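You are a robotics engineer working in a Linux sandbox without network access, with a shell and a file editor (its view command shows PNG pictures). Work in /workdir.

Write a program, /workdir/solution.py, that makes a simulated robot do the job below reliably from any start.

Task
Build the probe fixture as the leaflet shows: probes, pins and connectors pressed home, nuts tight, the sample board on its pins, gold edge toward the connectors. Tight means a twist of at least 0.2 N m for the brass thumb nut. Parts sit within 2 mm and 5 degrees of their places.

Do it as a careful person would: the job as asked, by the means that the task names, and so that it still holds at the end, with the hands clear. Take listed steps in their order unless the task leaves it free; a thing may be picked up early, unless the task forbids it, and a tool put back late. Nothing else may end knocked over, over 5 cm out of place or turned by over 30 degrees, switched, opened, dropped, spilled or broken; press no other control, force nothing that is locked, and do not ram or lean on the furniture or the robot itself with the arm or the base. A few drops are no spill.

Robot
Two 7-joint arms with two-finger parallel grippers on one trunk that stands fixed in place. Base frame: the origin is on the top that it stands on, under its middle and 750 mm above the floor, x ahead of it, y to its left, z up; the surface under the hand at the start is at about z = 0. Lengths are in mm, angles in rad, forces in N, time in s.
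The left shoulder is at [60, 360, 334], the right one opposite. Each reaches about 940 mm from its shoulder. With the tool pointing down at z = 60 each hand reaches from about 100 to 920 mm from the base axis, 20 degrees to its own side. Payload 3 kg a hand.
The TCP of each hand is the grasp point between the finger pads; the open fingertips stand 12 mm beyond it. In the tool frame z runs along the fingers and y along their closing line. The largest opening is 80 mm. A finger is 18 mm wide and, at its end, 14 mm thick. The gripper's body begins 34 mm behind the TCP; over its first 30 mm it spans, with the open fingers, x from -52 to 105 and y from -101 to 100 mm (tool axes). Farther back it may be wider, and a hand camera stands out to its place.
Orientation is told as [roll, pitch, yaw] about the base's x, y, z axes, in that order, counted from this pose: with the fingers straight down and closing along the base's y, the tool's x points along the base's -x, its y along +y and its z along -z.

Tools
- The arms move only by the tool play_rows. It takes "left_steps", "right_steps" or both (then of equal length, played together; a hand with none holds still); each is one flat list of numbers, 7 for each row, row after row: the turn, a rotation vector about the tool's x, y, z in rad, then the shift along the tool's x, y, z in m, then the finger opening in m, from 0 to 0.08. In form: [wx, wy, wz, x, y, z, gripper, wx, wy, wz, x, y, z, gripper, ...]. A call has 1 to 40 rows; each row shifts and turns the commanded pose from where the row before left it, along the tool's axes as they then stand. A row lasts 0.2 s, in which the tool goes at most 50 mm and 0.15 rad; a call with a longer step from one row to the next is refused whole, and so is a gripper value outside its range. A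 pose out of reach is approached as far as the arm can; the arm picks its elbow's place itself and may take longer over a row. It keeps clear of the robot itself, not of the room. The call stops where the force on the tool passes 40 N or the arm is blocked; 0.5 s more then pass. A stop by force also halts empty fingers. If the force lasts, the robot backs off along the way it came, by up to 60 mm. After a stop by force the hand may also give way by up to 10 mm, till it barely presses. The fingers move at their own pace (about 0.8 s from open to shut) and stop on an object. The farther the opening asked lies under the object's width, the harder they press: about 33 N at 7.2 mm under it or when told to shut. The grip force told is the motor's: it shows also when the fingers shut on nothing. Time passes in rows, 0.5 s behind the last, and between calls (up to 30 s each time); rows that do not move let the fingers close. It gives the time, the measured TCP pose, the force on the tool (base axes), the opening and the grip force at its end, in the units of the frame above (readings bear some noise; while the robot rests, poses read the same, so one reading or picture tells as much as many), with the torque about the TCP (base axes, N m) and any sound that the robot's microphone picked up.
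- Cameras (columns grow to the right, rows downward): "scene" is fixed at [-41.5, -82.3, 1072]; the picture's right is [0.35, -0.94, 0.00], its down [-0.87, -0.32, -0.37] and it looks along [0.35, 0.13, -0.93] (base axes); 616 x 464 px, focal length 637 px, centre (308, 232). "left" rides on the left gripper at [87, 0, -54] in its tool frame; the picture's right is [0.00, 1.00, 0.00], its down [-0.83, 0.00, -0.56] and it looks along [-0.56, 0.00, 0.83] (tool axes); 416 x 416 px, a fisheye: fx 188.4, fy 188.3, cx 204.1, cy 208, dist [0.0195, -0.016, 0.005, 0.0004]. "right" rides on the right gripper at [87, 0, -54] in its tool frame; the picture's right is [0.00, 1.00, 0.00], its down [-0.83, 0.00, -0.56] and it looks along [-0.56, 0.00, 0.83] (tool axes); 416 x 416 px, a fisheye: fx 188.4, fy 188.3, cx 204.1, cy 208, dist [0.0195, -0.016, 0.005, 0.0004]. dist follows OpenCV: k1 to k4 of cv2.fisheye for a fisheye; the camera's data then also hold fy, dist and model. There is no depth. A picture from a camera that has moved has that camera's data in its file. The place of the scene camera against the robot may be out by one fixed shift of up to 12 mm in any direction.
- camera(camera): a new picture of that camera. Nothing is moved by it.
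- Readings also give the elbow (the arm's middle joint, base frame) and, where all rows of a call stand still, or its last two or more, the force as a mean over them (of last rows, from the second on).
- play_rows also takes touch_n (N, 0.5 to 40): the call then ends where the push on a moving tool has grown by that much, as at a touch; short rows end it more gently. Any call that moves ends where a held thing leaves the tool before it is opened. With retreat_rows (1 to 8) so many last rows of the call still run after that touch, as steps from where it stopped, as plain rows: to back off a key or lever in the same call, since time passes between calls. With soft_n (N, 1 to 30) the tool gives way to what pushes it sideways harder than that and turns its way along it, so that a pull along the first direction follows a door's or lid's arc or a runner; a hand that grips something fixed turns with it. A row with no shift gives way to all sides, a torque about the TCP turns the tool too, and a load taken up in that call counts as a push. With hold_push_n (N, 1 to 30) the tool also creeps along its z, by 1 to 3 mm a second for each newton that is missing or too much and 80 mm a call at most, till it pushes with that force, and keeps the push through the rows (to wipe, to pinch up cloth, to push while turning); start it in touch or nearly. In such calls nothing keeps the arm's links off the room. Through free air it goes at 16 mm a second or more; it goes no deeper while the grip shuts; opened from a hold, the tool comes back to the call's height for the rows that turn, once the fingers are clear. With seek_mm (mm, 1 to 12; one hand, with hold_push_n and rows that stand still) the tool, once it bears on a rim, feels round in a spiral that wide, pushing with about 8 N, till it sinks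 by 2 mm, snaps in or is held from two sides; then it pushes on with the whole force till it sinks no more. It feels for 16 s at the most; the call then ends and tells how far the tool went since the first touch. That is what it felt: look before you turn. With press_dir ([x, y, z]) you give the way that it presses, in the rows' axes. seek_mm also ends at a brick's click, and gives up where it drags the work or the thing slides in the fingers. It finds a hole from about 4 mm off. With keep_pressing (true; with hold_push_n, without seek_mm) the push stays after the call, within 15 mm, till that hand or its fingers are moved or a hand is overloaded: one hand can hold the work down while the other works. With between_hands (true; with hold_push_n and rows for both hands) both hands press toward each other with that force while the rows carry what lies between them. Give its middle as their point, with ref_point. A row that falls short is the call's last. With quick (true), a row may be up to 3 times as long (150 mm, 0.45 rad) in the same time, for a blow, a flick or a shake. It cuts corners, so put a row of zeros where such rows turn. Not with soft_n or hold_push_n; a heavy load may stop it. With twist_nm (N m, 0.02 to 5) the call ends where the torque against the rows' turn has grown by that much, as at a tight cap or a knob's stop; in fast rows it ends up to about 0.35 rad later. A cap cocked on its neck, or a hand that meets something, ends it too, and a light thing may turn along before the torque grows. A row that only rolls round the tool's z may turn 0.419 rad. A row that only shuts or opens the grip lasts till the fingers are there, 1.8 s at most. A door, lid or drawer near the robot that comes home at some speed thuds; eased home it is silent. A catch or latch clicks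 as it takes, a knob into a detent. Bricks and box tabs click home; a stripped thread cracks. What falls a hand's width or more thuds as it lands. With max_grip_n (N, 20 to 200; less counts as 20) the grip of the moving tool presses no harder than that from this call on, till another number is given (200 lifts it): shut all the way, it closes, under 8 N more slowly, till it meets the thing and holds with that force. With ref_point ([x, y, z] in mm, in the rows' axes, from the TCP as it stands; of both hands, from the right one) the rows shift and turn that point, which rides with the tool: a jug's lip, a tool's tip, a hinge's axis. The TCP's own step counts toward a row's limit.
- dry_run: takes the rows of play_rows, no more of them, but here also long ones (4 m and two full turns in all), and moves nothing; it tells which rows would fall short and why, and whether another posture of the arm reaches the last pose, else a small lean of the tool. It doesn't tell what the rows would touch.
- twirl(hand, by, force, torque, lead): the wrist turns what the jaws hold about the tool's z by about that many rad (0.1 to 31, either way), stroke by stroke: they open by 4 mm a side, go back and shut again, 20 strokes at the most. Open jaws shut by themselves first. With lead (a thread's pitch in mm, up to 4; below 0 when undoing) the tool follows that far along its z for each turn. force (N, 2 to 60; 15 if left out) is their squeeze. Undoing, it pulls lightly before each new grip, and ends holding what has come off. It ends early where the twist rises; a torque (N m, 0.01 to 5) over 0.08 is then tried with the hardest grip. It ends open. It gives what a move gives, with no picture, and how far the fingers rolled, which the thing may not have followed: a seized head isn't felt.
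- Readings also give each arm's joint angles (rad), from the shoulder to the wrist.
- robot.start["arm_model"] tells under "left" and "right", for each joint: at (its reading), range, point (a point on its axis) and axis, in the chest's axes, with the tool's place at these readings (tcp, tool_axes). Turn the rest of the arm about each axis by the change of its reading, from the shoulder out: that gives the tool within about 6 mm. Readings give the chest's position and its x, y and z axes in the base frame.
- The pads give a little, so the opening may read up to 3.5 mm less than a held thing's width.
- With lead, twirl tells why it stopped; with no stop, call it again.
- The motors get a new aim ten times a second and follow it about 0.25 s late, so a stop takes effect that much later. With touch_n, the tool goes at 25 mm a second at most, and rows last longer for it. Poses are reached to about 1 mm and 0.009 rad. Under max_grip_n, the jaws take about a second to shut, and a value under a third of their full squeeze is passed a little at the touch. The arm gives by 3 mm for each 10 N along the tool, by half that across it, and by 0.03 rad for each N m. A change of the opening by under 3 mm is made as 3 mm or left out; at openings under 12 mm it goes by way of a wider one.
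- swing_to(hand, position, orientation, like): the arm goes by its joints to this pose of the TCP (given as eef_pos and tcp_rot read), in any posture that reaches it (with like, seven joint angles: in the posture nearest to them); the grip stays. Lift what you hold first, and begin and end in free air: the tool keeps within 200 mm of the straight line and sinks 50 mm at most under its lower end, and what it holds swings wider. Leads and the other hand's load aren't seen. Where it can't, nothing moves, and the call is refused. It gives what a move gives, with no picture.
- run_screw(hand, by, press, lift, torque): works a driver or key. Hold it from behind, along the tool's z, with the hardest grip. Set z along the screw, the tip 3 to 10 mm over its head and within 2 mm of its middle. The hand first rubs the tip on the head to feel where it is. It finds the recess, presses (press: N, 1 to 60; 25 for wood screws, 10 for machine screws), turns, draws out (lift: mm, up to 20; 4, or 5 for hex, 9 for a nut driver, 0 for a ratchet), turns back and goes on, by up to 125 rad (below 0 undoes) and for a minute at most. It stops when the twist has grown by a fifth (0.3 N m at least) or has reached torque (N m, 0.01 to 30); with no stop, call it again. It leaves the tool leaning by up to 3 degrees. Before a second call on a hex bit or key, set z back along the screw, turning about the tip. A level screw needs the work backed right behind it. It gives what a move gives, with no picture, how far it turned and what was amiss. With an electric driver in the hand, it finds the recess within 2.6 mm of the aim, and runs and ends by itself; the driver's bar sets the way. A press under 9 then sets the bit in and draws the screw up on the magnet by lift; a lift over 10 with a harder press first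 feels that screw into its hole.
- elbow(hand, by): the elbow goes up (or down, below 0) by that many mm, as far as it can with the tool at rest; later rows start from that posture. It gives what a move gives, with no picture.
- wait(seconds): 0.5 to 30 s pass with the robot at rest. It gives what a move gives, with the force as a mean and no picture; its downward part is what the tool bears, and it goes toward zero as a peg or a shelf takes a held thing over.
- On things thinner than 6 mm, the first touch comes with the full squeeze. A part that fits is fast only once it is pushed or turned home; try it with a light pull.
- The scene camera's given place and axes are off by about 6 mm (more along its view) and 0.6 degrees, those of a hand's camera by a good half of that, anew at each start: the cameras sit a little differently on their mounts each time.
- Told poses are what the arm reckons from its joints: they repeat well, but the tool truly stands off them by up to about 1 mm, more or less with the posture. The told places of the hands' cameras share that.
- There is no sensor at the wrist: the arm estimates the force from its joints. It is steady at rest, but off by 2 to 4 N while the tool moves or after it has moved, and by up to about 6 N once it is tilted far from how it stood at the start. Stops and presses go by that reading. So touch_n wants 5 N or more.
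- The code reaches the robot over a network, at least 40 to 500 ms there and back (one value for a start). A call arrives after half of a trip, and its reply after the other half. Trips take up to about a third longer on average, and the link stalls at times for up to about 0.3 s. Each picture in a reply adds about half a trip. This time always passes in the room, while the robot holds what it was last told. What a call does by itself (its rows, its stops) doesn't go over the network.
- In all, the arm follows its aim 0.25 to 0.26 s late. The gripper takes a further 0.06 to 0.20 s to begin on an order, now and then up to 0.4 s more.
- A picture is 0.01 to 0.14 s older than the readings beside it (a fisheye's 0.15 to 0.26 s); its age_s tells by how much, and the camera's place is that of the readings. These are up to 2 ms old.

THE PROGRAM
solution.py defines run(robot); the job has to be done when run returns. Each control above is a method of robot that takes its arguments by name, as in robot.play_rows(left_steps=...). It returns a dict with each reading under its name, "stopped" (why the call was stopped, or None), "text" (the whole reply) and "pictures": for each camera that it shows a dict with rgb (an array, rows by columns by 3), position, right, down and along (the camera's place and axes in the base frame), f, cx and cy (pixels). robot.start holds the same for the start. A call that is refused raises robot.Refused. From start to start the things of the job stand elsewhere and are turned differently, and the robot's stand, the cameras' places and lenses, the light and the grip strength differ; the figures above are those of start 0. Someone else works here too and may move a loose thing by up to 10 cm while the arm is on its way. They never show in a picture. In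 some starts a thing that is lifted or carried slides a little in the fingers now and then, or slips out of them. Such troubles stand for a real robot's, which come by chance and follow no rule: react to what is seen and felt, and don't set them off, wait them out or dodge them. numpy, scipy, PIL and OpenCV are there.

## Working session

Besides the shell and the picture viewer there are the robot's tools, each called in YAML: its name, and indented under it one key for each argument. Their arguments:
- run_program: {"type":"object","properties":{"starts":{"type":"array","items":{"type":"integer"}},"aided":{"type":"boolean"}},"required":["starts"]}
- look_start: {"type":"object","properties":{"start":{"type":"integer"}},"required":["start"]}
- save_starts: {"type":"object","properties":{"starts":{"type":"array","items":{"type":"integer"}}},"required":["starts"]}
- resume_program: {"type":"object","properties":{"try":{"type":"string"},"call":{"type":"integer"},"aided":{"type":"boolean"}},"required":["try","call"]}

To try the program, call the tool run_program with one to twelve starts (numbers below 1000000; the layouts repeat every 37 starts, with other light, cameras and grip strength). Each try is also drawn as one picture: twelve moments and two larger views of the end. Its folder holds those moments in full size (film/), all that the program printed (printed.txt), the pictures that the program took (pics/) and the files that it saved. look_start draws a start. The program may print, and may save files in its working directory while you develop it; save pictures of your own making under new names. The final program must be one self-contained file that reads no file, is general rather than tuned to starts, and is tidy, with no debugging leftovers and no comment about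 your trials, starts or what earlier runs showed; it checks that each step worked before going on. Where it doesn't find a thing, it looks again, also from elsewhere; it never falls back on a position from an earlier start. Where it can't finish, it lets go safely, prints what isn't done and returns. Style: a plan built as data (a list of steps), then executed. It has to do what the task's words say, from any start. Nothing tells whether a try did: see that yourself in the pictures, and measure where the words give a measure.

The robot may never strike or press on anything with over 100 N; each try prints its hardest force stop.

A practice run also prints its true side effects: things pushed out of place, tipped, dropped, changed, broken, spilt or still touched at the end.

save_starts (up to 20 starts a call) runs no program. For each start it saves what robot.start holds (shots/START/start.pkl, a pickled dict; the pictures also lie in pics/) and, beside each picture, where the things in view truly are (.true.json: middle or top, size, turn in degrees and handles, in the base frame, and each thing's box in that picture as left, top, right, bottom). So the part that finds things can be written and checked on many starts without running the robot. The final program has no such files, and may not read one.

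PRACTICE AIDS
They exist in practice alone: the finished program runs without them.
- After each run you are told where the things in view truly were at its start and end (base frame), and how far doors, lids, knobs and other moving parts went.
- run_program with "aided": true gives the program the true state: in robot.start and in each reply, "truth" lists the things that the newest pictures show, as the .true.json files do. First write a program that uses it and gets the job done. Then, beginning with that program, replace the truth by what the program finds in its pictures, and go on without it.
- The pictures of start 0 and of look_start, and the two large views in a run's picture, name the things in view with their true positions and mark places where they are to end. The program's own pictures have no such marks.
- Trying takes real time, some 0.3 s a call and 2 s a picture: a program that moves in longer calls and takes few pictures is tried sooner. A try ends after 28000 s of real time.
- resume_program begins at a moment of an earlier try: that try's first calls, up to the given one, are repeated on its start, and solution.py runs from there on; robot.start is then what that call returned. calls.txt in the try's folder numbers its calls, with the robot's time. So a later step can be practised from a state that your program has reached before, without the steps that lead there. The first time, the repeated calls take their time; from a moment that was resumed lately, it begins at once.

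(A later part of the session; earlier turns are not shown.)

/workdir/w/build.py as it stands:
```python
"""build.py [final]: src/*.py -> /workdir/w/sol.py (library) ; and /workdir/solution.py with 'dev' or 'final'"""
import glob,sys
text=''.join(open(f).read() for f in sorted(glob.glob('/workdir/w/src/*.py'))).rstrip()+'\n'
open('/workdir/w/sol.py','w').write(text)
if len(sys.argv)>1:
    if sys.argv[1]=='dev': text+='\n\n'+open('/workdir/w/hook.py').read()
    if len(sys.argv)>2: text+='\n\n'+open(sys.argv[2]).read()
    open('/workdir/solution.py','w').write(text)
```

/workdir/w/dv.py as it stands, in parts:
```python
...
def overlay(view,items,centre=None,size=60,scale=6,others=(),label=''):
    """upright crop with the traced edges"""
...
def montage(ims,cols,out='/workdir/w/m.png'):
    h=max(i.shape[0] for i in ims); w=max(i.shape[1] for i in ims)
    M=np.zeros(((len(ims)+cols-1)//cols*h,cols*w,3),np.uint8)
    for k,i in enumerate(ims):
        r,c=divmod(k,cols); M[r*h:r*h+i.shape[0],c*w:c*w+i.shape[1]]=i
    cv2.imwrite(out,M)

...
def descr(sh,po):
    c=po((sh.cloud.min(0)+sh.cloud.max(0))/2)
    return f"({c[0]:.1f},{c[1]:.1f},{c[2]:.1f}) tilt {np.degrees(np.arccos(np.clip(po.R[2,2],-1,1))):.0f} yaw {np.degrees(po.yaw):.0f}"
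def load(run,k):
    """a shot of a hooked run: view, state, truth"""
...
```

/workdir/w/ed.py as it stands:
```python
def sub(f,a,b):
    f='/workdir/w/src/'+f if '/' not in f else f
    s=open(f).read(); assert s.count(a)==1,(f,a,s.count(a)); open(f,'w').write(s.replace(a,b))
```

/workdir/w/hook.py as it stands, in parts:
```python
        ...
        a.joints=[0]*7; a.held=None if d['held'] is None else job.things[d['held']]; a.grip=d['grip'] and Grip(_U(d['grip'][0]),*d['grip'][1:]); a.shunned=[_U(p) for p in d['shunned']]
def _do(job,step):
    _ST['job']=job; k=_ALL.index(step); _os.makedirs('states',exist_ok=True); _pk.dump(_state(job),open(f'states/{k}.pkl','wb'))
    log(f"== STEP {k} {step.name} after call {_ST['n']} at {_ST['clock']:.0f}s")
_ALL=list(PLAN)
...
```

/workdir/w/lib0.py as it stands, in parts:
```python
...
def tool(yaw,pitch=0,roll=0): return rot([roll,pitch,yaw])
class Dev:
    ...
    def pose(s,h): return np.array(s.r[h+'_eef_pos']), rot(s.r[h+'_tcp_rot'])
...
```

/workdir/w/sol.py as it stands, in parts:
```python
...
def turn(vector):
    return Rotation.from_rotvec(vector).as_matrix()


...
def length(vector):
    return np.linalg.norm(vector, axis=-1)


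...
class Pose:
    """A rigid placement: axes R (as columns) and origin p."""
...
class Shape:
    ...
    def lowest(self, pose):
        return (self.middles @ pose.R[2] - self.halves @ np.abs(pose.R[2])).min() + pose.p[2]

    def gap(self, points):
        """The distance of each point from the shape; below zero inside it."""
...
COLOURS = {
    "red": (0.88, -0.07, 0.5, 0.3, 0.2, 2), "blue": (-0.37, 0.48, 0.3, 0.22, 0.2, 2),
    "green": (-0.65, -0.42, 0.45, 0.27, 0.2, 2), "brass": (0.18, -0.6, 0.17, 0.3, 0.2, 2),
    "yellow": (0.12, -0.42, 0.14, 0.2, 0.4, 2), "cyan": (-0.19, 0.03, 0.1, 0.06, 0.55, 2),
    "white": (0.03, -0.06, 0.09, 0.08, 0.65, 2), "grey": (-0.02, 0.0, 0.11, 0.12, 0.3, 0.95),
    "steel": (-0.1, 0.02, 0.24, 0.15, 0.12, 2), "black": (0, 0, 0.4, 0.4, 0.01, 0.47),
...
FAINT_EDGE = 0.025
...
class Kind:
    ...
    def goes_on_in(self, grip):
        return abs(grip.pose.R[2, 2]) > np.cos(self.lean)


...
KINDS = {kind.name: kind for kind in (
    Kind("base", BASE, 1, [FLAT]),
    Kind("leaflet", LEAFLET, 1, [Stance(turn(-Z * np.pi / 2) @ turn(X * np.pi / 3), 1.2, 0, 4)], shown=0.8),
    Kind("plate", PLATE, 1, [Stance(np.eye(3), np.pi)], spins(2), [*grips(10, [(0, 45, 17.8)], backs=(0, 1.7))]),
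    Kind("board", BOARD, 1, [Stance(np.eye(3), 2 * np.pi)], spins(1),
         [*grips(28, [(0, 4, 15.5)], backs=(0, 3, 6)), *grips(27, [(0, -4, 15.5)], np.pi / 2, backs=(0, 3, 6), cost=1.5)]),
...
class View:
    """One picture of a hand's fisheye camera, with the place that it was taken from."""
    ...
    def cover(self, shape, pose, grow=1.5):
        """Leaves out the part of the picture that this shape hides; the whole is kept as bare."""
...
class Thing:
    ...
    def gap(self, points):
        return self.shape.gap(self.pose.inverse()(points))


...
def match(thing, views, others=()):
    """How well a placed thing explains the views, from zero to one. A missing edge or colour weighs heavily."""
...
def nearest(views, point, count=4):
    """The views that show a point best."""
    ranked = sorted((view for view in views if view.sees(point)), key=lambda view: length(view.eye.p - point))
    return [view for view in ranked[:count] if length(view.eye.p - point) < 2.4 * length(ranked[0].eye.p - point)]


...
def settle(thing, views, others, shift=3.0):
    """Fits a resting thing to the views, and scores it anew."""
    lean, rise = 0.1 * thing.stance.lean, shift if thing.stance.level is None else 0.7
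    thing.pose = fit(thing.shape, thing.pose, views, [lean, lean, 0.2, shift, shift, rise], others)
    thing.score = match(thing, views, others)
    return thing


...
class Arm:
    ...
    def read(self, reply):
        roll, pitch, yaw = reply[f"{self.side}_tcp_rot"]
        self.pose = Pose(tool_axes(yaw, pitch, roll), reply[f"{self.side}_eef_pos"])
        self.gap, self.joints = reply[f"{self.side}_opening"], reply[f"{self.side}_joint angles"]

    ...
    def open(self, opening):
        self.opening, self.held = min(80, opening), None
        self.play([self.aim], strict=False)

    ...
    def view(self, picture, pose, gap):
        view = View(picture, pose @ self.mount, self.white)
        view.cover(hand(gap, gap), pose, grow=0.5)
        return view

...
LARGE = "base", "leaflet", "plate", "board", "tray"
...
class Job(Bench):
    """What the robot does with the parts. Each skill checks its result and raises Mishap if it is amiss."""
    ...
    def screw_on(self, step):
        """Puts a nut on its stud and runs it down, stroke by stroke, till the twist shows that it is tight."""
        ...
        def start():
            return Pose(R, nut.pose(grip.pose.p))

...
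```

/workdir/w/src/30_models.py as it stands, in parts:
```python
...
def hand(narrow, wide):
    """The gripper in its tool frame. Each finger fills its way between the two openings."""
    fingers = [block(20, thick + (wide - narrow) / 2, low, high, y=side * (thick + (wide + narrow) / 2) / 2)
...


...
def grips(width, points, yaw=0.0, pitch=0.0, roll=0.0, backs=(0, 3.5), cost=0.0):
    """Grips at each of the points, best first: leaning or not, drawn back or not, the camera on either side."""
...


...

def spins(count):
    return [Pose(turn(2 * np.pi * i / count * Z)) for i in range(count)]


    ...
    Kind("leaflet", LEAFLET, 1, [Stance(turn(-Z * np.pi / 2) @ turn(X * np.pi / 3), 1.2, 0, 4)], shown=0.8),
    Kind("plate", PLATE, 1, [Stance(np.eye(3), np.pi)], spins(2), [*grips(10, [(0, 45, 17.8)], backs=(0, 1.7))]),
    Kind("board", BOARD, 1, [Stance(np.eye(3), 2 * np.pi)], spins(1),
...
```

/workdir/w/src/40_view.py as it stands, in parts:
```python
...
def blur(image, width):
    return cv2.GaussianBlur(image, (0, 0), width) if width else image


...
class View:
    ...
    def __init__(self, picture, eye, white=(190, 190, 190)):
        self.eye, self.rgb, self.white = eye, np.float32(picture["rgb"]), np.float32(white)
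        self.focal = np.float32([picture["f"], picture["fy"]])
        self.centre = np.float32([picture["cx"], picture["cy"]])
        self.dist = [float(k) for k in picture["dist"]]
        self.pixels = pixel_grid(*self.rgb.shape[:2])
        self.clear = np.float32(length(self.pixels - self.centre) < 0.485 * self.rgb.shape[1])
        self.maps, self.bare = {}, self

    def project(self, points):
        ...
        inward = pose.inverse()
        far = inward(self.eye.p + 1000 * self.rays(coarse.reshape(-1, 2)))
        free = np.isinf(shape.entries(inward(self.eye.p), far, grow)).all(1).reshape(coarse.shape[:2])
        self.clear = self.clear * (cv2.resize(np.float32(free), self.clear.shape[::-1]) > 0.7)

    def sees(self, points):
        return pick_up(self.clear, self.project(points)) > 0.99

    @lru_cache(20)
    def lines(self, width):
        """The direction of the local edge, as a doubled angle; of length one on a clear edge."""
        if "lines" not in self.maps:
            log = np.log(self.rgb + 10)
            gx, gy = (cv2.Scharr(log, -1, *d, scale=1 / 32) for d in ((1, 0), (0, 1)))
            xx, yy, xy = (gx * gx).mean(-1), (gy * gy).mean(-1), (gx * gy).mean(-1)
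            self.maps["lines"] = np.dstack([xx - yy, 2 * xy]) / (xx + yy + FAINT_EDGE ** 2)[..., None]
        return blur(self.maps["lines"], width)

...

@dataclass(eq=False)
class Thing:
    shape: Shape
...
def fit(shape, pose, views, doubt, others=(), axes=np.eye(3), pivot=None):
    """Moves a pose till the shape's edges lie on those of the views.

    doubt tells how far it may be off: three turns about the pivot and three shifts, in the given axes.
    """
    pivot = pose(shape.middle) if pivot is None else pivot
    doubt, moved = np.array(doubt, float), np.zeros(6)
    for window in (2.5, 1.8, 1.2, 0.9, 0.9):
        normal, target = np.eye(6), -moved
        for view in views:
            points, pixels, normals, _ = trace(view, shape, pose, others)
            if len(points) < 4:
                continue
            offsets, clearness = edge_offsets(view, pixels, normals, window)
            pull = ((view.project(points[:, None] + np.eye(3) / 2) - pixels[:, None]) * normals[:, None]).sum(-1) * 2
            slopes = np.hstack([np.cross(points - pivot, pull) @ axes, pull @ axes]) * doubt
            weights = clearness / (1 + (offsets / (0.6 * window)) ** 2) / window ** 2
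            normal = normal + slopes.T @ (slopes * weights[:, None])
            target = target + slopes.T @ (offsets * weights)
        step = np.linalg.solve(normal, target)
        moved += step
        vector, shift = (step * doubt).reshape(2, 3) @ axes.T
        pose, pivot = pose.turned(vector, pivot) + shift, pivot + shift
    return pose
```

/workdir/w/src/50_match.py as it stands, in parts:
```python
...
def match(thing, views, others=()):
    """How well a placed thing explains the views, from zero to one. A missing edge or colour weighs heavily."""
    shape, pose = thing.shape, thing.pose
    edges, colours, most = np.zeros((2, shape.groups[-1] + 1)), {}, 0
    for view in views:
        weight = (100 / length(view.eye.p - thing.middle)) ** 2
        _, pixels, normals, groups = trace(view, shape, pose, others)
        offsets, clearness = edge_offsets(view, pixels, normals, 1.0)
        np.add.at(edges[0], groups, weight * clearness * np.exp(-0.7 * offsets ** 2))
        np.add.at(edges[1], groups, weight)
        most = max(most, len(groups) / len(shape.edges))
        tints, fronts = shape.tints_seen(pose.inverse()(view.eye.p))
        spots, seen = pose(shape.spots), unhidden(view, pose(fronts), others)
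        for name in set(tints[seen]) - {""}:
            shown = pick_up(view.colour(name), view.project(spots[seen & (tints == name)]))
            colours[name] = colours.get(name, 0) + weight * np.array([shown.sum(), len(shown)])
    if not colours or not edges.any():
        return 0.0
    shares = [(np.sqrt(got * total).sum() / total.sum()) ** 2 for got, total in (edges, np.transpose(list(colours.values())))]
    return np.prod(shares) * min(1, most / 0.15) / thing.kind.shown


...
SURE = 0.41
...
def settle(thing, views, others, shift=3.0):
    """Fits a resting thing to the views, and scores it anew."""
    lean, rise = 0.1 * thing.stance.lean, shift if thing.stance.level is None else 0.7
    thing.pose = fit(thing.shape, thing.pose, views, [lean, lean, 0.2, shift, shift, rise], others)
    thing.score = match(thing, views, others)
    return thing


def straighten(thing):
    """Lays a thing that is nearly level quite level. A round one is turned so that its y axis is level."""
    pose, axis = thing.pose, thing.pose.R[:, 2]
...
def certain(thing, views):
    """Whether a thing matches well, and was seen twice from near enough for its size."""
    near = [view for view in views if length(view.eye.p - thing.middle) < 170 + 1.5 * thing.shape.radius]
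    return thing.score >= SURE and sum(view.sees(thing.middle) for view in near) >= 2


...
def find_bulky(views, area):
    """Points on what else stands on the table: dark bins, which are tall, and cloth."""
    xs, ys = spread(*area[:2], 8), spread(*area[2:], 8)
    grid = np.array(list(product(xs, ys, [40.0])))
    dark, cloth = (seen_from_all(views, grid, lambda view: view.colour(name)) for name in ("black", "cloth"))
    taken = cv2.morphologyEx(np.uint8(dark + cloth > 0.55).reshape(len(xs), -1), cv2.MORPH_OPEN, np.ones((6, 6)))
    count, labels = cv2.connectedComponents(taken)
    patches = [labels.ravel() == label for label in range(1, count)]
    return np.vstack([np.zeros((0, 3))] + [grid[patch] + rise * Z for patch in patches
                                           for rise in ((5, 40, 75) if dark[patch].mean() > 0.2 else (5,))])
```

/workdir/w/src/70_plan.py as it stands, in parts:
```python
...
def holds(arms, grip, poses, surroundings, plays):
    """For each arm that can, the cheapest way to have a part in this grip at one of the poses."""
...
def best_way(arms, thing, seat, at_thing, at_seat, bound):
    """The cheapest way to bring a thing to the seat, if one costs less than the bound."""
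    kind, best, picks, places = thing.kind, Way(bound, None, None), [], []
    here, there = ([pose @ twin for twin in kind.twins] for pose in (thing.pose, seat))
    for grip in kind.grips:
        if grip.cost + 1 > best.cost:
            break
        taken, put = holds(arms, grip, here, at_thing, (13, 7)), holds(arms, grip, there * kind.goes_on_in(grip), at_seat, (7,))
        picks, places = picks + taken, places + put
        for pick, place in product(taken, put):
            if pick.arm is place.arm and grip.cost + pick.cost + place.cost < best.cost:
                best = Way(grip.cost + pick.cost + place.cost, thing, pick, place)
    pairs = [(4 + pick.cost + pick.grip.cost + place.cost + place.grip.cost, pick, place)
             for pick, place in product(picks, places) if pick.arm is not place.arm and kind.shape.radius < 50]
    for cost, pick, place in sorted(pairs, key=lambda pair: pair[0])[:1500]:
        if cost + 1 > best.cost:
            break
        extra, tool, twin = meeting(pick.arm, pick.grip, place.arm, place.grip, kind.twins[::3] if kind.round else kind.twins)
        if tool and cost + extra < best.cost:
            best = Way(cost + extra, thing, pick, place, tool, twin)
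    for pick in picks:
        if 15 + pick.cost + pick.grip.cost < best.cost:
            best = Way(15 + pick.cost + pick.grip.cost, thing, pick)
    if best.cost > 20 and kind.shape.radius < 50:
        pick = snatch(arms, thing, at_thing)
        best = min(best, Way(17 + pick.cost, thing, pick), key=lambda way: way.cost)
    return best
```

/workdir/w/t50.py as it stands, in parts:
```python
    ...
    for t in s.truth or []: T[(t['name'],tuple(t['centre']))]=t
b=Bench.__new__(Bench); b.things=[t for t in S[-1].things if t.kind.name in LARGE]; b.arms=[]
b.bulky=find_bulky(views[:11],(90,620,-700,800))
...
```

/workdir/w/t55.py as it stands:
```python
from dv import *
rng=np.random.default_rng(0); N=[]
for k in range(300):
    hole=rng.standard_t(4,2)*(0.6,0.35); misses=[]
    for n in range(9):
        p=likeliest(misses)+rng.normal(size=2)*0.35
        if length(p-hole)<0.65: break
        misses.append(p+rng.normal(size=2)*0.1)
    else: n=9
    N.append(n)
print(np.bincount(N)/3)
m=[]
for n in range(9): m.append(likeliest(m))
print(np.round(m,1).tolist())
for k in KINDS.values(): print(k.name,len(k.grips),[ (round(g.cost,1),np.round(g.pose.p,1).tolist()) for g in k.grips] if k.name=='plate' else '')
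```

```bash
cd /workdir/w; cat > e.py <<'EOF'
from ed import sub
sub('70_plan.py','''        taken, put = holds(arms, grip, here, at_thing, (13, 7)), holds(arms, grip, there * kind.goes_on_in(grip), at_seat, (7,))
''','''        taken = holds(arms, grip, here, at_thing, (13, 7))
        put = holds(arms, grip, there, at_seat, (7,)) if kind.goes_on_in(grip) else []
''')
EOF
python3 e.py; python3 build.py; export OMP_NUM_THREADS=1; (timeout 560 python3 t56.py $(seq 0 2 36) > o1.txt 2>&1 &  timeout 560 python3 t56.py $(seq 1 2 35) > o2.txt 2>&1; wait); cat o1.txt o2.txt | cut -c1-170
```

```text
0 l1 l1 l1 l1 l1 l2 l0 l0 r1 ? r0 r0 r0 r0 l1 ? ? ? ? r3 1s
   plate 11.5 0.1s (252.0,497.0,26.0) tilt 0 yaw 171 | l c11.0 g0.0 w10 t0 z35 | l c0.5 g0.0 w10 t0 z82
2 r1 l1 l1 r1 r1 r2 l1 l0 l11H ? r0 r0 r0 r0 l11 ? ? ? ? l12 5s
   board 12.4 0.4s (319.0,351.0,28.1) tilt 0 yaw -3 | r c10.6 g0.8 w28 t0 z38 | r c1.0 g0.8 w28 t0 z101
4 r1 r1 r1 r1 r1 r2 l1 r1 r1 ? r0 r0 r2 r0 l2 ? ? ? ? r12 2s
6 r1 r1 r1 r1 r1 r2 l0 r0 l2 ? r0 r0 r0 r8H l1 ? ? ? ? l7 17s
8 r1 r1 r1 r1 r1 r2 r1 l0 r2 ? r1 r0 r0 l1 l1 ? ? ? ? l7 1s
10 r1 r1 r1 r1 r1 r2 r1 r1 l11H ? r0 r1 r0 r2 l5 ? ? ? ? l6 12s
   plate NONE (231.0,423.0,26.0) tilt 5 yaw 167
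12 l1 l1 l1 l1 l1 l2 l0 l0 l1 ? r0 r0 r0 r8H NONE ? ? ? ? r8 16s
   plate NONE (249.0,492.0,26.0) tilt 0 yaw -162
14 r1 l1 l1 r1 r1 r2 l1 l0 r1 ? r0 r0 l0 r0 NONE ? ? ? ? l3 1s
16 r1 r1 r1 r1 r1 r2 l0 r1 l2 ? r0 r0 r1 l8H l1 ? ? ? ? l11 15s
18 l1 l1 l1 l1 l1 l2 l1 l0 r1 ? r0 l0 r0 r8H l2 ? ? ? ? r1 14s
20 r1 l1 l1 r1 r1 r2 l1 l0 l9H ? r0 r0 l0 l8H l2 ? ? ? ? l6 18s
22 l1 r1 r1 r1 l1 r2 l0 l1 l2 ? l0 r0 r0 l0 l2 ? ? ? ? l5 1s
   plate 7.7 0.0s (305.0,392.0,26.0) tilt 0 yaw -1 | r c7.2 g0.0 w10 t0 z35 | r c0.5 g0.0 w10 t0 z82
24 r1 l1 l1 l1 r2 l2 l3 l1 r1 ? r0 l0 l0 r0 r8 ? ? ? ? r1 3s
26 l2 r6 r9 l4 r5 r9 r4 r4 l2 ? l3 r0 r0 r2 r1 ? ? ? ? l1 42s
28 r1 l1 r1 r1 r1 r2 r1 l0 r1 ? r0 r0 r0 r0 l1 ? ? ? ? l5 1s
   plate 9.0 0.0s (285.0,510.0,26.0) tilt 0 yaw -2 | l c1.3 g0.0 w10 t0 z35 | l c7.6 g0.0 w10 t0 z82
30 r1 r1 r1 r1 r1 r2 l1 r2 l8H ? r0 r2 r3 l8H l9 ? ? ? ? l11 13s
32 r1 r1 r1 r1 r1 r2 l1 r1 r1 ? r0 r0 r0 l8H l1 ? ? ? ? l6 12s
34 r1 r1 r1 r1 r1 r2 l1 r1 r1 ? r0 r0 r2 r0 l2 ? ? ? ? l11 1s
   plate 11.0 0.0s (275.0,483.0,26.0) tilt 0 yaw 4 | l c10.3 g0.0 w10 t0 z35 | l c0.7 g0.0 w10 t0 z82
36 r1 r1 r1 r1 r1 r2 l1 r1 r1 ? r0 r0 r0 r0 l11 ? ? ? ? l10 1s
   plate NONE (212.0,491.0,24.0) tilt 8 yaw 11
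1 r1 l1 l1 r1 r1 r2 l1 l0 r1 ? r0 r0 l0 r0 NONE ? ? ? ? r9 1s
   plate NONE (227.0,432.0,26.0) tilt 0 yaw -1
3 l1 l1 r1 r1 l1 l2 l0 l1 r1 ? l0 r0 r0 l8H NONE ? ? ? ? r2 17s
   plate 13.6 0.1s (272.0,487.0,26.0) tilt 0 yaw 7 | l c11.7 g0.0 w10 t0 z35 | l c1.9 g0.0 w10 t0 z82
   board 19.3 0.2s (287.0,377.0,28.1) tilt 0 yaw 7 | l c1.2 g3.1 w28 t30 z40 | RELAY
5 r1 r1 r1 r1 r1 r2 l0 r1 r1 ? r0 r0 r2 r0 l14 ? ? ? ? l19R 1s
7 r1 r1 r1 r1 r1 r2 l0 r1 r1 ? r0 r0 r0 r0 l1 ? ? ? ? l9 1s
9 l1 l1 l1 r1 l1 l2 l0 l0 l9H ? r0 r0 l0 r8H l1 ? ? ? ? r3 22s
11 r1 r1 l1 r1 r1 r2 r1 l0 r2 ? r0 r0 r0 r0 l1 ? ? ? ? l3 1s
   plate 10.6 0.0s (271.0,492.0,26.0) tilt 0 yaw -3 | l c6.3 g0.0 w10 t0 z35 | l c4.3 g0.0 w10 t0 z82
13 r1 r1 r1 r1 r1 r2 r1 r3 r1 ? r0 r2 r0 l8H l11 ? ? ? ? l11 13s
   plate 6.4 0.0s (235.0,476.0,24.0) tilt 16 yaw -178 | l c6.0 g0.0 w10 t16 z20 | l c0.4 g0.0 w10 t0 z82
15 l1 l1 l1 r1 l1 l2 l0 l0 r1 ? r0 r0 l0 r0 l6 ? ? ? ? l4 1s
   plate 5.9 0.0s (319.0,471.0,26.0) tilt 0 yaw 4 | l c1.3 g0.0 w10 t0 z35 | l c4.6 g0.0 w10 t0 z82
17 r1 r1 r1 r1 r1 r2 r1 r3 r1 ? r0 r2 l4 l8H l6 ? ? ? ? l8 17s
19 r1 r1 r1 r1 r1 r2 r1 l0 r2 ? r1 r0 r0 r9H l1 ? ? ? ? l7 16s
   plate 5.5 0.0s (335.0,373.0,26.0) tilt 5 yaw -169 | r c4.9 g0.0 w10 t5 z39 | r c0.6 g0.0 w10 t0 z82
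21 l1 l1 l1 l1 l1 l2 l1 l0 r1 ? l0 r0 r0 r0 r5 ? ? ? ? r1 1s
   spacer 18.6 83.4s (192.0,-277.0,8.0) tilt 90 yaw 93 | l c2.1 g5.1 w29 t15 z14 | r c2.3 g3.9 w17 t45 z52
23 l1 r1 l1 l1 l1 l2 l1 l1 r1 ? l0 r0 r0 l19H l1 ? ? ? ? r2 86s
25 r1 r1 r1 r1 r1 r2 l0 r1 r1 ? r0 r0 r0 l8H l5 ? ? ? ? l8 18s
27 r1 l1 r1 r1 r1 r2 r1 l0 r9H ? r0 l0 l0 r0 l1 ? ? ? ? l3 4s
   plate 23.0 0.0s (273.0,492.0,26.0) tilt 5 yaw 15 | l c22.4 g0.0 w10 t5 z39 | l c0.6 g0.0 w10 t0 z82
29 l1 r1 r1 r1 r1 r2 l0 r1 r1 ? r0 r0 r0 l0 l23 ? ? ? ? l4 1s
   plate 6.0 0.0s (279.0,479.0,26.0) tilt 0 yaw -9 | l c5.5 g0.0 w10 t0 z35 | l c0.5 g0.0 w10 t0 z82
31 r1 l1 l1 r1 r1 r2 l1 l0 r2 ? r0 r0 l0 r0 l6 ? ? ? ? l11 1s
33 r1 r1 r1 r1 r1 r2 r1 l0 r2 ? r1 r0 r0 l1 l2 ? ? ? ? l8 1s
   plate 7.9 0.0s (283.0,489.0,26.0) tilt 0 yaw 12 | l c7.4 g0.0 w10 t0 z35 | l c0.5 g0.0 w10 t0 z82
35 r1 l1 r1 r1 r1 r2 r1 l0 r1 ? r0 r0 l0 l8H l8 ? ? ? ? l7 16s
```

```bash
cd /workdir/w; cat > e.py <<'EOF'
from ed import sub
sub('30_models.py','''spins(2), [*grips(10, [(0, 45, 17.8)], backs=(0, 1.7))]),''','''spins(2), deep_grips(10, (0, 45, 5))),''')
sub('30_models.py','''def spins(count):''','''def deep_grips(width, point):
    """Grips in which the fingertips all but reach the level of the point."""
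    return [grip._replace(pose=grip.pose + (point[2] + 0.55 - hand(width, width).lowest(grip.pose)) * Z)
            for grip in grips(width, [point], backs=[0])]


def spins(count):''')
EOF
python3 e.py; python3 build.py; export OMP_NUM_THREADS=1; python3 t55.py | grep plate; (timeout 560 python3 t56.py 1 3 5 2 29 36 > o1.txt 2>&1 &  timeout 560 python3 t56.py 12 14 24 30 13 > o2.txt 2>&1; wait); cat o1.txt o2.txt | cut -c1-170;  (timeout 500 python3 t24.py 9 20 > o1.txt 2>&1 &  timeout 500 python3 t24.py 24 26 12 > o2.txt 2>&1; wait); cat o1.txt o2.txt | cut -c1-170
```

```text
plate 14 [(np.float64(0.0), [0.0, 45.0, 17.6]), (np.float64(0.0), [0.0, 45.0, 17.6]), (np.float64(0.8), [0.0, 45.0, 19.7]), (np.float64(0.8), [0.0, 45.0, 19.7]), (np.float64(0.8), [0.0, 45.0, 19.7]), (np.float64(0.8), [0.0, 45.0, 19.7]), (np.float64(1.6), [0.0, 45.0, 20.9]), (np.float64(1.6), [0.0, 45.0, 20.9]), (np.float64(1.6), [0.0, 45.0, 20.9]), (np.float64(1.6), [0.0, 45.0, 20.9]), (np.float64(2.4), [0.0, 45.0, 21.1]), (np.float64(2.4), [0.0, 45.0, 48.7]), (np.float64(2.4), [0.0, 45.0, 48.7]), (np.float64(2.4), [0.0, 45.0, 21.1])]
1 r1 l1 l1 r1 r1 r2 l1 l0 r1 ? r0 r0 l0 r0 l5 ? ? ? ? r9 1s
   plate 5.2 0.1s (227.0,432.0,26.0) tilt 0 yaw -1 | l c2.0 g1.6 w10 t30 z38 | l c1.6 g1.6 w10 t30 z85
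3 l1 l1 r1 r1 l1 l2 l0 l1 r1 ? l0 r0 r0 l8H l5 ? ? ? ? r2 16s
   board 19.3 0.2s (287.0,377.0,28.1) tilt 0 yaw 7 | l c1.2 g3.1 w28 t30 z40 | RELAY
5 r1 r1 r1 r1 r1 r2 l0 r1 r1 ? r0 r0 r2 r0 l3 ? ? ? ? l19R 1s
2 r1 l1 l1 r1 r1 r2 l1 l0 l11H ? r0 r0 r0 r0 l3 ? ? ? ? l12 5s
29 l1 r1 r1 r1 r1 r2 l0 r1 r1 ? r0 r0 r0 l0 l3 ? ? ? ? l4 1s
36 r1 r1 r1 r1 r1 r2 l1 r1 r1 ? r0 r0 r0 r0 l3 ? ? ? ? l10 1s
12 l1 l1 l1 l1 l1 l2 l0 l0 l1 ? r0 r0 r0 r8H l5 ? ? ? ? r8 15s
14 r1 l1 l1 r1 r1 r2 l1 l0 r1 ? r0 r0 l0 r0 l4 ? ? ? ? l4 1s
24 r1 l1 l1 l1 r2 l2 l3 l1 r1 ? r0 l0 l0 r0 l3 ? ? ? ? r1 2s
30 r1 r1 r1 r1 r1 r2 l1 r2 l8H ? r0 r2 r3 l8H l3 ? ? ? ? l11 13s
13 r1 r1 r1 r1 r1 r2 r1 r3 r1 ? r0 r2 r0 l8H l3 ? ? ? ? l11 13s
   grey connector 19.3 7.2s (369.2,-175.3,14.0) tilt 90 yaw -78 | l c7.5 g2.8 w28 t0 z21 | r c1.4 g2.7 w44 t15 z65 | (array([-52.,  -0.,   0.]), array([0.]))
   green connector 23.9 8.6s (450.2,-202.6,14.6) tilt 90 yaw 32 | r c6.9 g0.0SNATCH w29 t1 z22 | RELAY | 
   spacer 9.2 33.8s (386.2,-245.3,10.0) tilt 90 yaw -86 | r c1.8 g2.2 w17 t0 z14 | l c0.2 g0.7 w17 t0 z65 | (array([45.,  0., -0.]), array([90.]))
013_start9 r1 l1 l1 r1 l2 l2 l0 l0 l19 r24 r0 r2 l1 r9 l1 r3 54s
   grey connector 14.6 4.4s (458.9,-16.1,8.7) tilt 97 yaw 88 | l c6.2 g3.0 w44 t8 z15 | r c0.6 g0.0 w13 t0 z62 | (array([-53.,  -0.,   0.]), array([-90.]))
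   green connector 15.7 8.5s (432.5,-172.0,14.1) tilt 90 yaw 55 | r c2.9 g2.8 w28 t0 z21 | l c2.5 g2.7 w34 t15 z65 | (array([52., -0.,  0.]), array([180.]))
   spacer 10.4 20.4s (464.6,-92.2,14.8) tilt 97 yaw 180 | r c1.5 g3.7 w17 t8 z23 | l c0.3 g0.0 w17 t0 z62 | (array([53.,  0., -0.]), array([90.]))
   plate 9.5 0.1s (276.0,518.0,26.8) tilt 0 yaw -2 | l c6.4 g1.6 w10 t30 z39 | l c1.5 g1.6 w10 t30 z85 | 
013_start20 r2 l1 l1 r1 r2 r2 l1 l0 l15 r16 r1 r0 l1 r10 l9 l6 37s
013_start24 r2 l1 l2 l2 r1 l2 l3 l1 r2 r2 r1 l0 r0 r0 l4 r1 4s
   red probe 6.3 19.2s (288.9,-410.0,31.7) tilt 0 yaw -93 | r c2.3 g2.8 w11 t30 z38 | r c1.2 g2.8 w11 t30 z65 | 
   red probe 9.5 8.9s (243.2,-409.6,32.0) tilt 0 yaw -90 | r c5.5 g2.8 w11 t30 z38 | r c1.3 g2.8 w11 t30 z65 | 
   blue probe 4.6 13.1s (243.5,-309.7,31.6) tilt 0 yaw -92 | l c2.3 g1.4 w11 t15 z36 | l c0.9 g1.4 w11 t15 z63 | 
   blue probe 5.5 11.8s (289.3,-360.0,31.7) tilt 0 yaw -99 | r c1.4 g2.8 w11 t30 z38 | r c1.3 g2.8 w11 t30 z65 | 
   blue probe 9.4 10.5s (243.2,-359.7,31.8) tilt 0 yaw -91 | r c3.4 g2.8 w11 t30 z38 | r c3.2 g2.8 w11 t30 z65 | 
   pin 3.9 5.7s (289.0,-459.8,36.7) tilt 0 yaw -91 | r c1.7 g0.8 w12 t15 z45 | r c1.5 g0.8 w12 t15 z72 | 
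   spacer 2.7 4.4s (380.9,-309.9,22.7) tilt 0 yaw -2 | l c1.9 g0.0 w17 t0 z35 | l c0.8 g0.0 w17 t0 z62 | 
013_start26 l2 r6 r10 l5 r6 r9 r4 r5 l2 r2 l3 r1 r1 r3 r1 l1 80s
   spacer 9.3 22.9s (440.3,-258.0,9.5) tilt 90 yaw -84 | l c1.9 g2.2 w17 t0 z14 | r c0.1 g0.7 w17 t0 z65 | (array([-45.,  -0.,   0.]), array([-90.]))
   plate 6.7 0.1s (230.7,422.5,26.7) tilt 5 yaw -12 | l c2.3 g2.4 w10 t50 z39 | l c2.1 g2.4 w10 t45 z86 | 
   board 8.0 0.2s (264.4,311.5,28.0) tilt 0 yaw -9 | r c5.7 g1.5 w28 t15 z37 | r c0.8 g1.5 w28 t15 z102 | 
013_start12 l1 l1 l1 l1 l1 l2 l0 l0 l2 l1 r0 r0 r0 l9 l7 r8 26s
```

```bash
cd /workdir/w; cat > e.py <<'EOF'
from ed import sub
sub('30_models.py','''    return [grip._replace(pose=grip.pose + (point[2] + 0.55 - hand(width, width).lowest(grip.pose)) * Z)
            for grip in grips(width, [point], backs=[0])]
''','''    return [grip._replace(pose=grip.pose + abs(grip.pose.R[2]) @ (10, 0, 12.6) * Z) for grip in grips(width, [point], backs=[0])]
''')
sub('/workdir/w/t50.py','''b.arms=[]''','''b.arms=Job(types.SimpleNamespace(start=pickle.load(open('/workdir/shots/0/start.pkl','rb')))).arms''')
EOF
python3 e.py; python3 build.py; export OMP_NUM_THREADS=1; python3 t55.py | grep plate | sed 's/np.float64//g'; (for s in 3 5 7 9 12; do timeout 280 python3 t50.py 024_start$s; done > o1.txt 2>&1 &  for s in 6 10 20 24 26; do timeout 280 python3 t50.py 024_start$s; done > o2.txt 2>&1; wait); cat o1.txt o2.txt | cut -c1-150
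```

```text
plate 12 [((0.0), [0.0, 45.0, 17.6]), ((0.0), [0.0, 45.0, 17.6]), ((0.8), [0.0, 45.0, 19.8]), ((0.8), [0.0, 45.0, 19.8]), ((0.8), [0.0, 45.0, 19.8]), ((0.8), [0.0, 45.0, 19.8]), ((1.6), [0.0, 45.0, 20.9]), ((1.6), [0.0, 45.0, 20.9]), ((1.6), [0.0, 45.0, 20.9]), ((1.6), [0.0, 45.0, 20.9]), ((2.4), [0.0, 45.0, 21.0]), ((2.4), [0.0, 45.0, 21.0])]
   CLOSER nut 0.69 (335.5,-60.5,15.5) tilt 0 yaw -14 off -1 None
   CLOSER nut 0.63 (335.7,-210.5,15.3) tilt 3 yaw -6 off -1 None
   CLOSER nut 0.61 (335.6,-160.4,15.2) tilt 3 yaw -4 off -1 None
   CLOSER nut 0.53 (335.3,-110.2,15.1) tilt 3 yaw -4 off -1 None
   CLOSER spacer 0.33 (420.7,-48.6,25.9) tilt 2 yaw 10 off 4 (0, 30.0)
   CLOSER grey connector 0.30 (392.7,-114.1,22.0) tilt 1 yaw 85 off 1 (0, 85.0)
   MISSED white spacer [421.0, -49.0, 22.0] 0 30.0
   MISSED grey connector [392.0, -114.0, 21.0] 0 85.0
024_start3 16 views cpu 102 mem 352 missing {'nut': 4, 'spacer': 1, 'grey connector': 1}
   CLOSER spacer 0.40 (379.3,-61.2,22.3) tilt 1 yaw -15 off 1 (0, -95.0)
   CLOSER spacer 0.38 (398.7,3.0,22.4) tilt 1 yaw -21 off 1 (0, 130.0)
    red probe 0.33 (292.7,-4.3,32.4) tilt 0 yaw -92 off 1 (0, -95.0)
    blue probe 0.36 (242.3,-49.9,32.8) tilt 0 yaw -99 off 1 (0, -95.0)
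    blue probe 0.33 (288.1,-54.5,32.5) tilt 0 yaw -96 off 1 (0, -95.0)
    grey connector 0.32 (426.7,-45.7,25.4) tilt 0 yaw -94 off 1 (0, -95.0)
   MISSED white spacer [399.0, 2.0, 22.0] 0 130.0
   MISSED white spacer [380.0, -62.0, 22.0] 0 -95.0
024_start5 16 views cpu 24 mem 327 missing {'spacer': 2}
   CLOSER nut 0.67 (335.0,-160.5,15.2) tilt 2 yaw -2 off -1 None
   CLOSER spacer 0.37 (380.2,-60.6,21.9) tilt 1 yaw -6 off 1 (0, -90.0)
    blue probe 0.26 (243.6,-9.9,32.6) tilt 0 yaw -87 off 1 (0, -90.0)
    grey connector 0.31 (426.2,-40.1,25.3) tilt 0 yaw -90 off 1 (0, -90.0)
   MISSED white spacer [381.0, -60.0, 22.0] 0 -90.0
024_start7 16 views cpu 33 mem 319 missing {'nut': 1, 'spacer': 1}
   CLOSER nut 0.66 (314.8,-43.9,15.3) tilt 2 yaw -9 off -1 None
   CLOSER nut 0.64 (336.3,-151.6,15.3) tilt 2 yaw -4 off -1 None
   CLOSER nut 0.55 (339.5,-201.5,15.2) tilt 3 yaw -4 off -1 None
   CLOSER grey connector 0.29 (383.8,-31.4,25.7) tilt 5 yaw 4 off 144 (90, 102.0)
   CLOSER spacer 0.71 (386.2,-244.3,9.1) tilt 90 yaw -176 off 1 (90, -177.0)
   MISSED white spacer [387.0, -244.0, 8.0] 90 -177.0
024_start9 16 views cpu 65 mem 329 missing {'nut': 3, 'spacer': 1}
   CLOSER nut 0.71 (335.6,-160.0,15.8) tilt 1 yaw -1 off -1 None
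   CLOSER nut 0.68 (335.3,-59.8,15.9) tilt 2 yaw 8 off -1 None
   CLOSER nut 0.64 (341.6,-228.0,16.0) tilt 2 yaw 1 off -1 None
   CLOSER nut 0.61 (335.2,-109.8,15.7) tilt 1 yaw -2 off -1 None
   CLOSER spacer 0.36 (393.7,-72.8,22.4) tilt 0 yaw 4 off 1 (0, 16.0)
   CLOSER spacer 0.31 (432.9,-135.5,22.5) tilt 1 yaw 6 off 1 (0, 101.0)
   CLOSER spacer 0.30 (380.9,-159.9,22.5) tilt 1 yaw -0 off 0 (0, -90.0)
   MISSED white spacer [394.0, -73.0, 22.0] 0 16.0
   MISSED white spacer [433.0, -136.0, 22.0] 0 101.0
   MISSED white spacer [381.0, -160.0, 22.0] 0 -90.0
024_start12 16 views cpu 38 mem 315 missing {'nut': 4, 'spacer': 3}
   CLOSER nut 0.49 (334.4,-109.8,15.4) tilt 3 yaw -8 off -1 None
   CLOSER spacer 0.88 (395.7,-154.8,8.8) tilt 91 yaw -165 off 1 (90, 3.0)
   CLOSER spacer 0.39 (508.1,139.3,22.3) tilt 20 yaw 110 off 156 (0, 103.0)
   MISSED white spacer [396.0, -155.0, 8.0] 90 3.0
024_start6 16 views cpu 28 mem 316 missing {'nut': 1, 'spacer': 1}
   CLOSER nut 0.55 (334.6,-109.6,15.3) tilt 2 yaw -1 off -1 None
   CLOSER grey connector 0.29 (401.7,-69.4,13.6) tilt 2 yaw 69 off 1 (90, 68.0)
    grey connector 0.58 (409.3,-71.5,14.5) tilt 90 yaw -111 off 8 (90, 68.0)
024_start10 16 views cpu 42 mem 322 missing {'nut': 1}
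   CLOSER spacer 0.29 (463.8,-93.6,14.6) tilt 1 yaw -1 off 9 (90, -89.0)
   CLOSER grey connector 0.28 (446.2,-22.4,23.5) tilt 1 yaw -94 off 20 (100, -92.0)
    pin 0.36 (242.6,-160.1,36.8) tilt 0 yaw -85 off 1 (0, -90.0)
024_start20 16 views cpu 41 mem 328 missing {}
   CLOSER nut 0.63 (334.7,-259.9,15.3) tilt 3 yaw -13 off -1 None
   CLOSER spacer 0.46 (347.7,-209.3,22.3) tilt 1 yaw -8 off 1 (0, 48.0)
   CLOSER nut 0.45 (334.8,-109.4,16.0) tilt 2 yaw -6 off -1 None
   CLOSER spacer 0.40 (380.6,-158.9,22.3) tilt 1 yaw -2 off 1 (0, -90.0)
   MISSED white spacer [381.0, -160.0, 22.0] 0 -90.0
   MISSED white spacer [348.0, -210.0, 22.0] 0 48.0
024_start24 16 views cpu 36 mem 316 missing {'nut': 2, 'spacer': 2}
   CLOSER nut 0.77 (335.3,-309.8,15.3) tilt 2 yaw -2 off -1 None
024_start26 16 views cpu 28 mem 315 missing {'nut': 1}
```

```bash
cd /workdir/w; cat sh.py; cat > t57.py <<'EOF'
from dv import *
run='024_start10'; S=[load(run,k) for k in range(16)]; last=pickle.load(open(f'/workdir/runs/{run}/shots/15.pkl','rb')); views=[]
for k in range(16):
    s=pickle.load(open(f'/workdir/runs/{run}/shots/{k}.pkl','rb')); d=last['state']['arms'][s['side']=='left']; tool=Pose(*s['pose'])
    v=View(s['pic'],tool@Pose(*d['mount']),d['white']); v.cover(hand(s['gap'],s['gap']),tool,grow=0.5); views.append(v)
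others=[t for t in S[-1].things if t.kind.name in LARGE]; k=KINDS['grey connector']; ims=[]
for yaw,c in((-111,(409.3,-71.5,14.5)),(68,(402,-69,14))):
    R=turn(np.radians(yaw)*Z)@turn(np.pi/2*X); t=Thing(k.shape,Pose(R,np.array(c)-R@(0,0,14)),k,k.stances[1]); V=nearest(views,t.middle); settle(t,V,others)
    print(t.score,descr(t.shape,t.pose),[round(match(t,[v],others),2) for v in V])
    ims+=[overlay(v,[(t.shape,t.pose)],(405,-70,14),size=45,scale=3,others=others) for v in V]
montage(ims,len(V))
EOF
OMP_NUM_THREADS=1 python3 t57.py
```

```text
"""sh.py run:shot[:x,y,z[:size]] ... overlay of all known things"""
from dv import *
ims=[]
for a in sys.argv[1:]:
    a=a.split(':'); s=load(a[0],int(a[1])); T=[t for t in s.things if t.score>0]
    c=None if len(a)<3 else np.array(eval(a[2]),float); size=int(a[3]) if len(a)>3 else 80
    ims.append(overlay(s.view,[(t.shape,t.pose) for t in T if t.kind.name not in('leaflet',)] if '-n' not in a else [],c,size=size,scale=1.7 if c is None else 350/size,others=T,label=f'{a[0]} {a[1]}'))
montage(ims,2 if len(ims)<5 else 3)
0.49616732902267463 (409.4,-71.5,14.7) tilt 92 yaw -111 [np.float64(0.74), np.float64(0.22), np.float64(0.5), np.float64(0.49)]
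0.5247400020192089 (401.3,-68.4,14.4) tilt 89 yaw 68 [np.float64(0.7), np.float64(0.36), np.float64(0.53), np.float64(0.42)]
```

View /workdir/w/m.png

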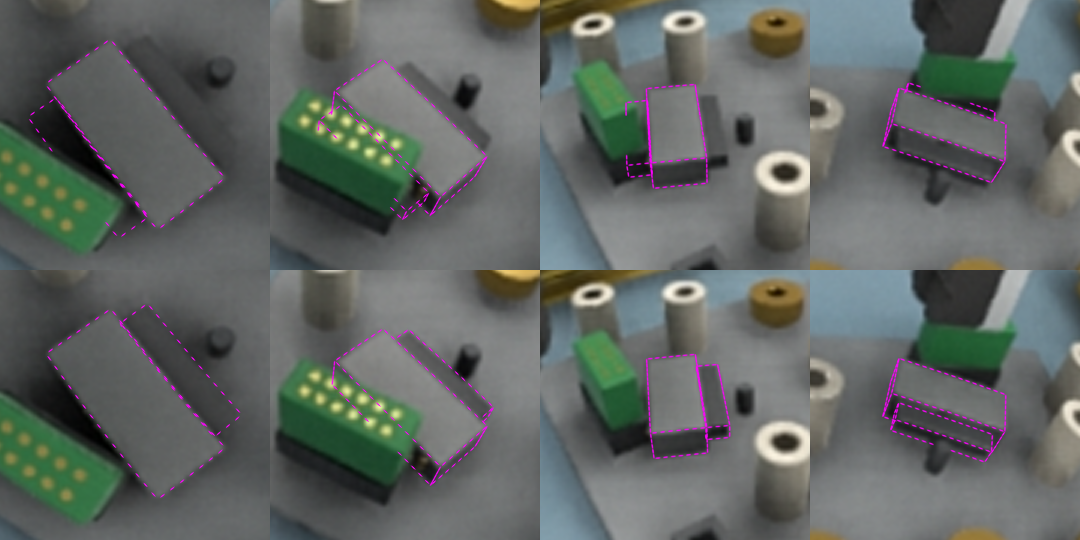

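```bash
cd /workdir/w; cat >> t57.py <<'EOF'
st=pickle.load(open(f'/workdir/runs/{run}/states/1.pkl','rb'))
others=[Thing(KINDS[n].shape,Pose(*p),KINDS[n]) for n,p,_,_,_ in st['things'] if n not in('grey connector','leaflet')]
for yaw,c in((-111,(409.3,-71.5,14.5)),(68,(402,-69,14))):
    R=turn(np.radians(yaw)*Z)@turn(np.pi/2*X); t=Thing(k.shape,Pose(R,np.array(c)-R@(0,0,14)),k,k.stances[1]); V=nearest(views,t.middle); settle(t,V,others)
    g=np.min([o.gap(t.pose(t.shape.cloud)) for o in others],0); print(t.score,(g<-1).mean(),(g<-1.5).mean(),g.min())
for d in sorted(glob.glob('/workdir/runs/024*/states/1.pkl')):
    T=[Thing(KINDS[n].shape,Pose(*p),KINDS[n],None,s) for n,p,_,s,_ in pickle.load(open(d,'rb'))['things'] if n!='leaflet']
    for t in T:
        if t.kind.name not in LARGE and abs(t.pose.R[2,2])<0.9:
            g=np.min([o.gap(t.pose(t.shape.cloud)) for o in T if o is not t],0); print(d.split('/')[3],t.kind.name,'%.2f'%t.score,descr(t.shape,t.pose),'%.3f %.3f %.1f'%((g<-1).mean(),(g<-1.5).mean(),g.min()))
EOF
OMP_NUM_THREADS=1 python3 t57.py
```

```text
0.49616732902267463 (409.4,-71.5,14.7) tilt 92 yaw -111 [np.float64(0.74), np.float64(0.22), np.float64(0.5), np.float64(0.49)]
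0.5247400020192089 (401.3,-68.4,14.4) tilt 89 yaw 68 [np.float64(0.7), np.float64(0.36), np.float64(0.53), np.float64(0.42)]
0.5957395850662726 0.061946902654867256 0.048672566371681415 -4.5471155971005075
0.57286429345377 0.0 0.0 -0.04305024989558692
024_start10 grey connector 0.58 (409.3,-71.5,14.5) tilt 90 yaw -111 0.062 0.049 -4.4
024_start12 spacer 0.82 (439.4,-258.5,9.8) tilt 90 yaw 94 0.000 0.000 9.4
024_start20 spacer 0.96 (469.5,-92.9,9.4) tilt 90 yaw 1 0.000 0.000 4.8
024_start20 green connector 0.55 (432.1,-172.0,14.9) tilt 90 yaw 54 0.000 0.000 1.0
024_start20 grey connector 0.57 (457.7,-16.4,10.0) tilt 98 yaw 89 0.000 0.000 0.6
024_start24 nut 0.61 (455.3,-211.3,12.4) tilt 48 yaw -1 0.000 0.000 1.0
024_start3 spacer 0.72 (468.9,-114.4,10.2) tilt 90 yaw 0 0.000 0.000 3.7
024_start6 spacer 0.88 (395.7,-154.8,8.8) tilt 90 yaw 93 0.000 0.000 3.9
024_start7 grey connector 0.55 (533.5,-86.7,28.0) tilt 40 yaw 167 0.000 0.000 58.8
024_start9 spacer 0.71 (386.1,-244.3,9.0) tilt 90 yaw 93 0.000 0.000 4.5
024_start9 green connector 0.59 (450.6,-201.7,13.7) tilt 90 yaw 33 0.000 0.000 0.1
024_start9 grey connector 0.57 (368.9,-173.9,13.8) tilt 90 yaw -79 0.000 0.000 0.1
```

```bash
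cd /workdir/w; cat > e.py <<'EOF'
from ed import sub
a=open('src/40_view.py').read(); i=a.index('    @lru_cache(20)\n    def lines'); j=a.index('@dataclass(eq=False)\nclass Thing')
a=a[:i]+'''    @lru_cache(24)
    def lines(self, width):
        """The direction of the local edge, as a doubled angle; of length one on a clear edge."""
        if width:
            return blur(self.lines(0), width)
        log = np.log(self.rgb + 10)
        gx, gy = (cv2.Scharr(log, -1, *d, scale=1 / 32) for d in ((1, 0), (0, 1)))
        xx, yy, xy = (cv2.transform(square, np.full((1, 3), 1 / 3)) for square in (gx * gx, gy * gy, gx * gy))
        return np.dstack([xx - yy, 2 * xy]) / (xx + yy + FAINT_EDGE ** 2)[..., None]

    @lru_cache(1)
    def busy(self, width):
        """How rich in edges each pixel's surroundings are."""
        return blur(cv2.magnitude(*cv2.split(self.lines(1.0))), width)

    @lru_cache(36)
    def colour(self, name, width):
        """How well each pixel has the named colour, from zero to one."""
        if width:
            return blur(self.colour(name, 0), width)
        red, blue, red_leeway, blue_leeway, least, most = COLOURS[name]
        r, g, b = cv2.split(np.log((self.rgb + 10) / (self.white + 10)))
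        off, light = ((r - g - red) / red_leeway) ** 2 + ((b - g - blue) / blue_leeway) ** 2, np.exp(10 * cv2.max(r, cv2.max(g, b)))
        return 1 / (1 + off * off * off + least ** 10 / light + light / most ** 10)


'''+a[j:]
a=a.replace("        self.maps, self.bare = {}, self\n","        self.bare = self\n").replace("    return cv2.GaussianBlur(image, (0, 0), width) if width else image","    return cv2.GaussianBlur(image, (0, 0), width)")
open('src/40_view.py','w').write(a)
M='50_match.py'
sub(M,'''    for view in views:
        view.maps.clear()
''','')
sub(M,'view.colour(name), view.project','view.colour(name, 0), view.project')
sub(M,'lambda view: view.colour(name))','lambda view: view.colour(name, 0))')
sub(M,'''    """Fits a resting thing to the views, and scores it anew."""''','''    """Fits a resting thing to the views, and scores it anew. A tipped thing loses by reaching into others."""''')
sub(M,'''    thing.score = match(thing, views, others)
    return thing
''','''    thing.score = match(thing, views, others)
    for other in others:
        if thing.pose.R[2, 2] < 0.9 and length(other.middle - thing.middle) < other.shape.radius + thing.shape.radius:
            thing.score *= np.exp(-6 * (other.gap(thing.pose(thing.shape.cloud)) < -1.5).mean())
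    return thing
''')
sub(M,'''    near = [view for view in views if length(view.eye.p - thing.middle) < 170 + 1.5 * thing.shape.radius]
    return thing.score >= SURE and sum(view.sees(thing.middle) for view in near) >= 2
''','''    ranges = np.array([length(view.eye.p - thing.middle) for view in views if view.sees(thing.middle)]) - 1.5 * thing.shape.radius
    return thing.score >= SURE and (ranges < 170).any() and (ranges < 235).sum() >= 2
''')
sub('/workdir/w/hook.py','''def _do(job,step):
    _ST['job']=job; k=_ALL.index(step);''','''RECHECK=False
def _do(job,step):
    _ST['job']=job; k=_ALL.index(step)
    if k==20 and RECHECK:
        for s in _ALL[16:20]:
            log(f"== STEP 99 recheck")
            try: job.screw_on(s)
            except Mishap: pass
    pass;''')
EOF
python3 e.py; python3 build.py; export OMP_NUM_THREADS=1; python3 -c "
import resource,sol; print(resource.getrusage(0).ru_maxrss//1024)"; (for s in 3 9 12; do timeout 280 python3 t50.py 024_start$s; done > o1.txt 2>&1 &  for s in 6 10 20 26; do timeout 280 python3 t50.py 024_start$s; done > o2.txt 2>&1; wait); cat o1.txt o2.txt | cut -c1-150
```

```text
103
   CLOSER spacer 0.33 (420.7,-48.6,25.9) tilt 2 yaw 10 off 4 (0, 30.0)
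   CLOSER grey connector 0.30 (392.7,-114.1,22.0) tilt 1 yaw 85 off 1 (0, 85.0)
   MISSED white spacer [421.0, -49.0, 22.0] 0 30.0
   MISSED grey connector [392.0, -114.0, 21.0] 0 85.0
024_start3 16 views cpu 83 mem 334 missing {'spacer': 1, 'grey connector': 1}
   CLOSER grey connector 0.29 (383.8,-31.4,25.7) tilt 5 yaw 4 off 144 (90, 102.0)
024_start9 16 views cpu 34 mem 323 missing {}
   CLOSER spacer 0.36 (393.7,-72.8,22.4) tilt 0 yaw 4 off 1 (0, 16.0)
   CLOSER spacer 0.31 (432.9,-135.5,22.5) tilt 1 yaw 6 off 1 (0, 101.0)
   CLOSER spacer 0.30 (380.9,-159.9,22.5) tilt 1 yaw -0 off 0 (0, -90.0)
   MISSED white spacer [394.0, -73.0, 22.0] 0 16.0
   MISSED white spacer [433.0, -136.0, 22.0] 0 101.0
   MISSED white spacer [381.0, -160.0, 22.0] 0 -90.0
024_start12 16 views cpu 15 mem 301 missing {'spacer': 3}
024_start6 16 views cpu 12 mem 301 missing {}
   CLOSER grey connector 0.29 (401.7,-69.4,13.6) tilt 2 yaw 69 off 1 (90, 68.0)
024_start10 16 views cpu 21 mem 320 missing {}
   CLOSER spacer 0.29 (463.8,-93.6,14.6) tilt 1 yaw -1 off 9 (90, -89.0)
   CLOSER grey connector 0.28 (446.2,-22.4,23.5) tilt 1 yaw -94 off 20 (100, -92.0)
    pin 0.36 (242.6,-160.1,36.8) tilt 0 yaw -85 off 1 (0, -90.0)
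024_start20 16 views cpu 35 mem 322 missing {}
024_start26 16 views cpu 9 mem 310 missing {}
```

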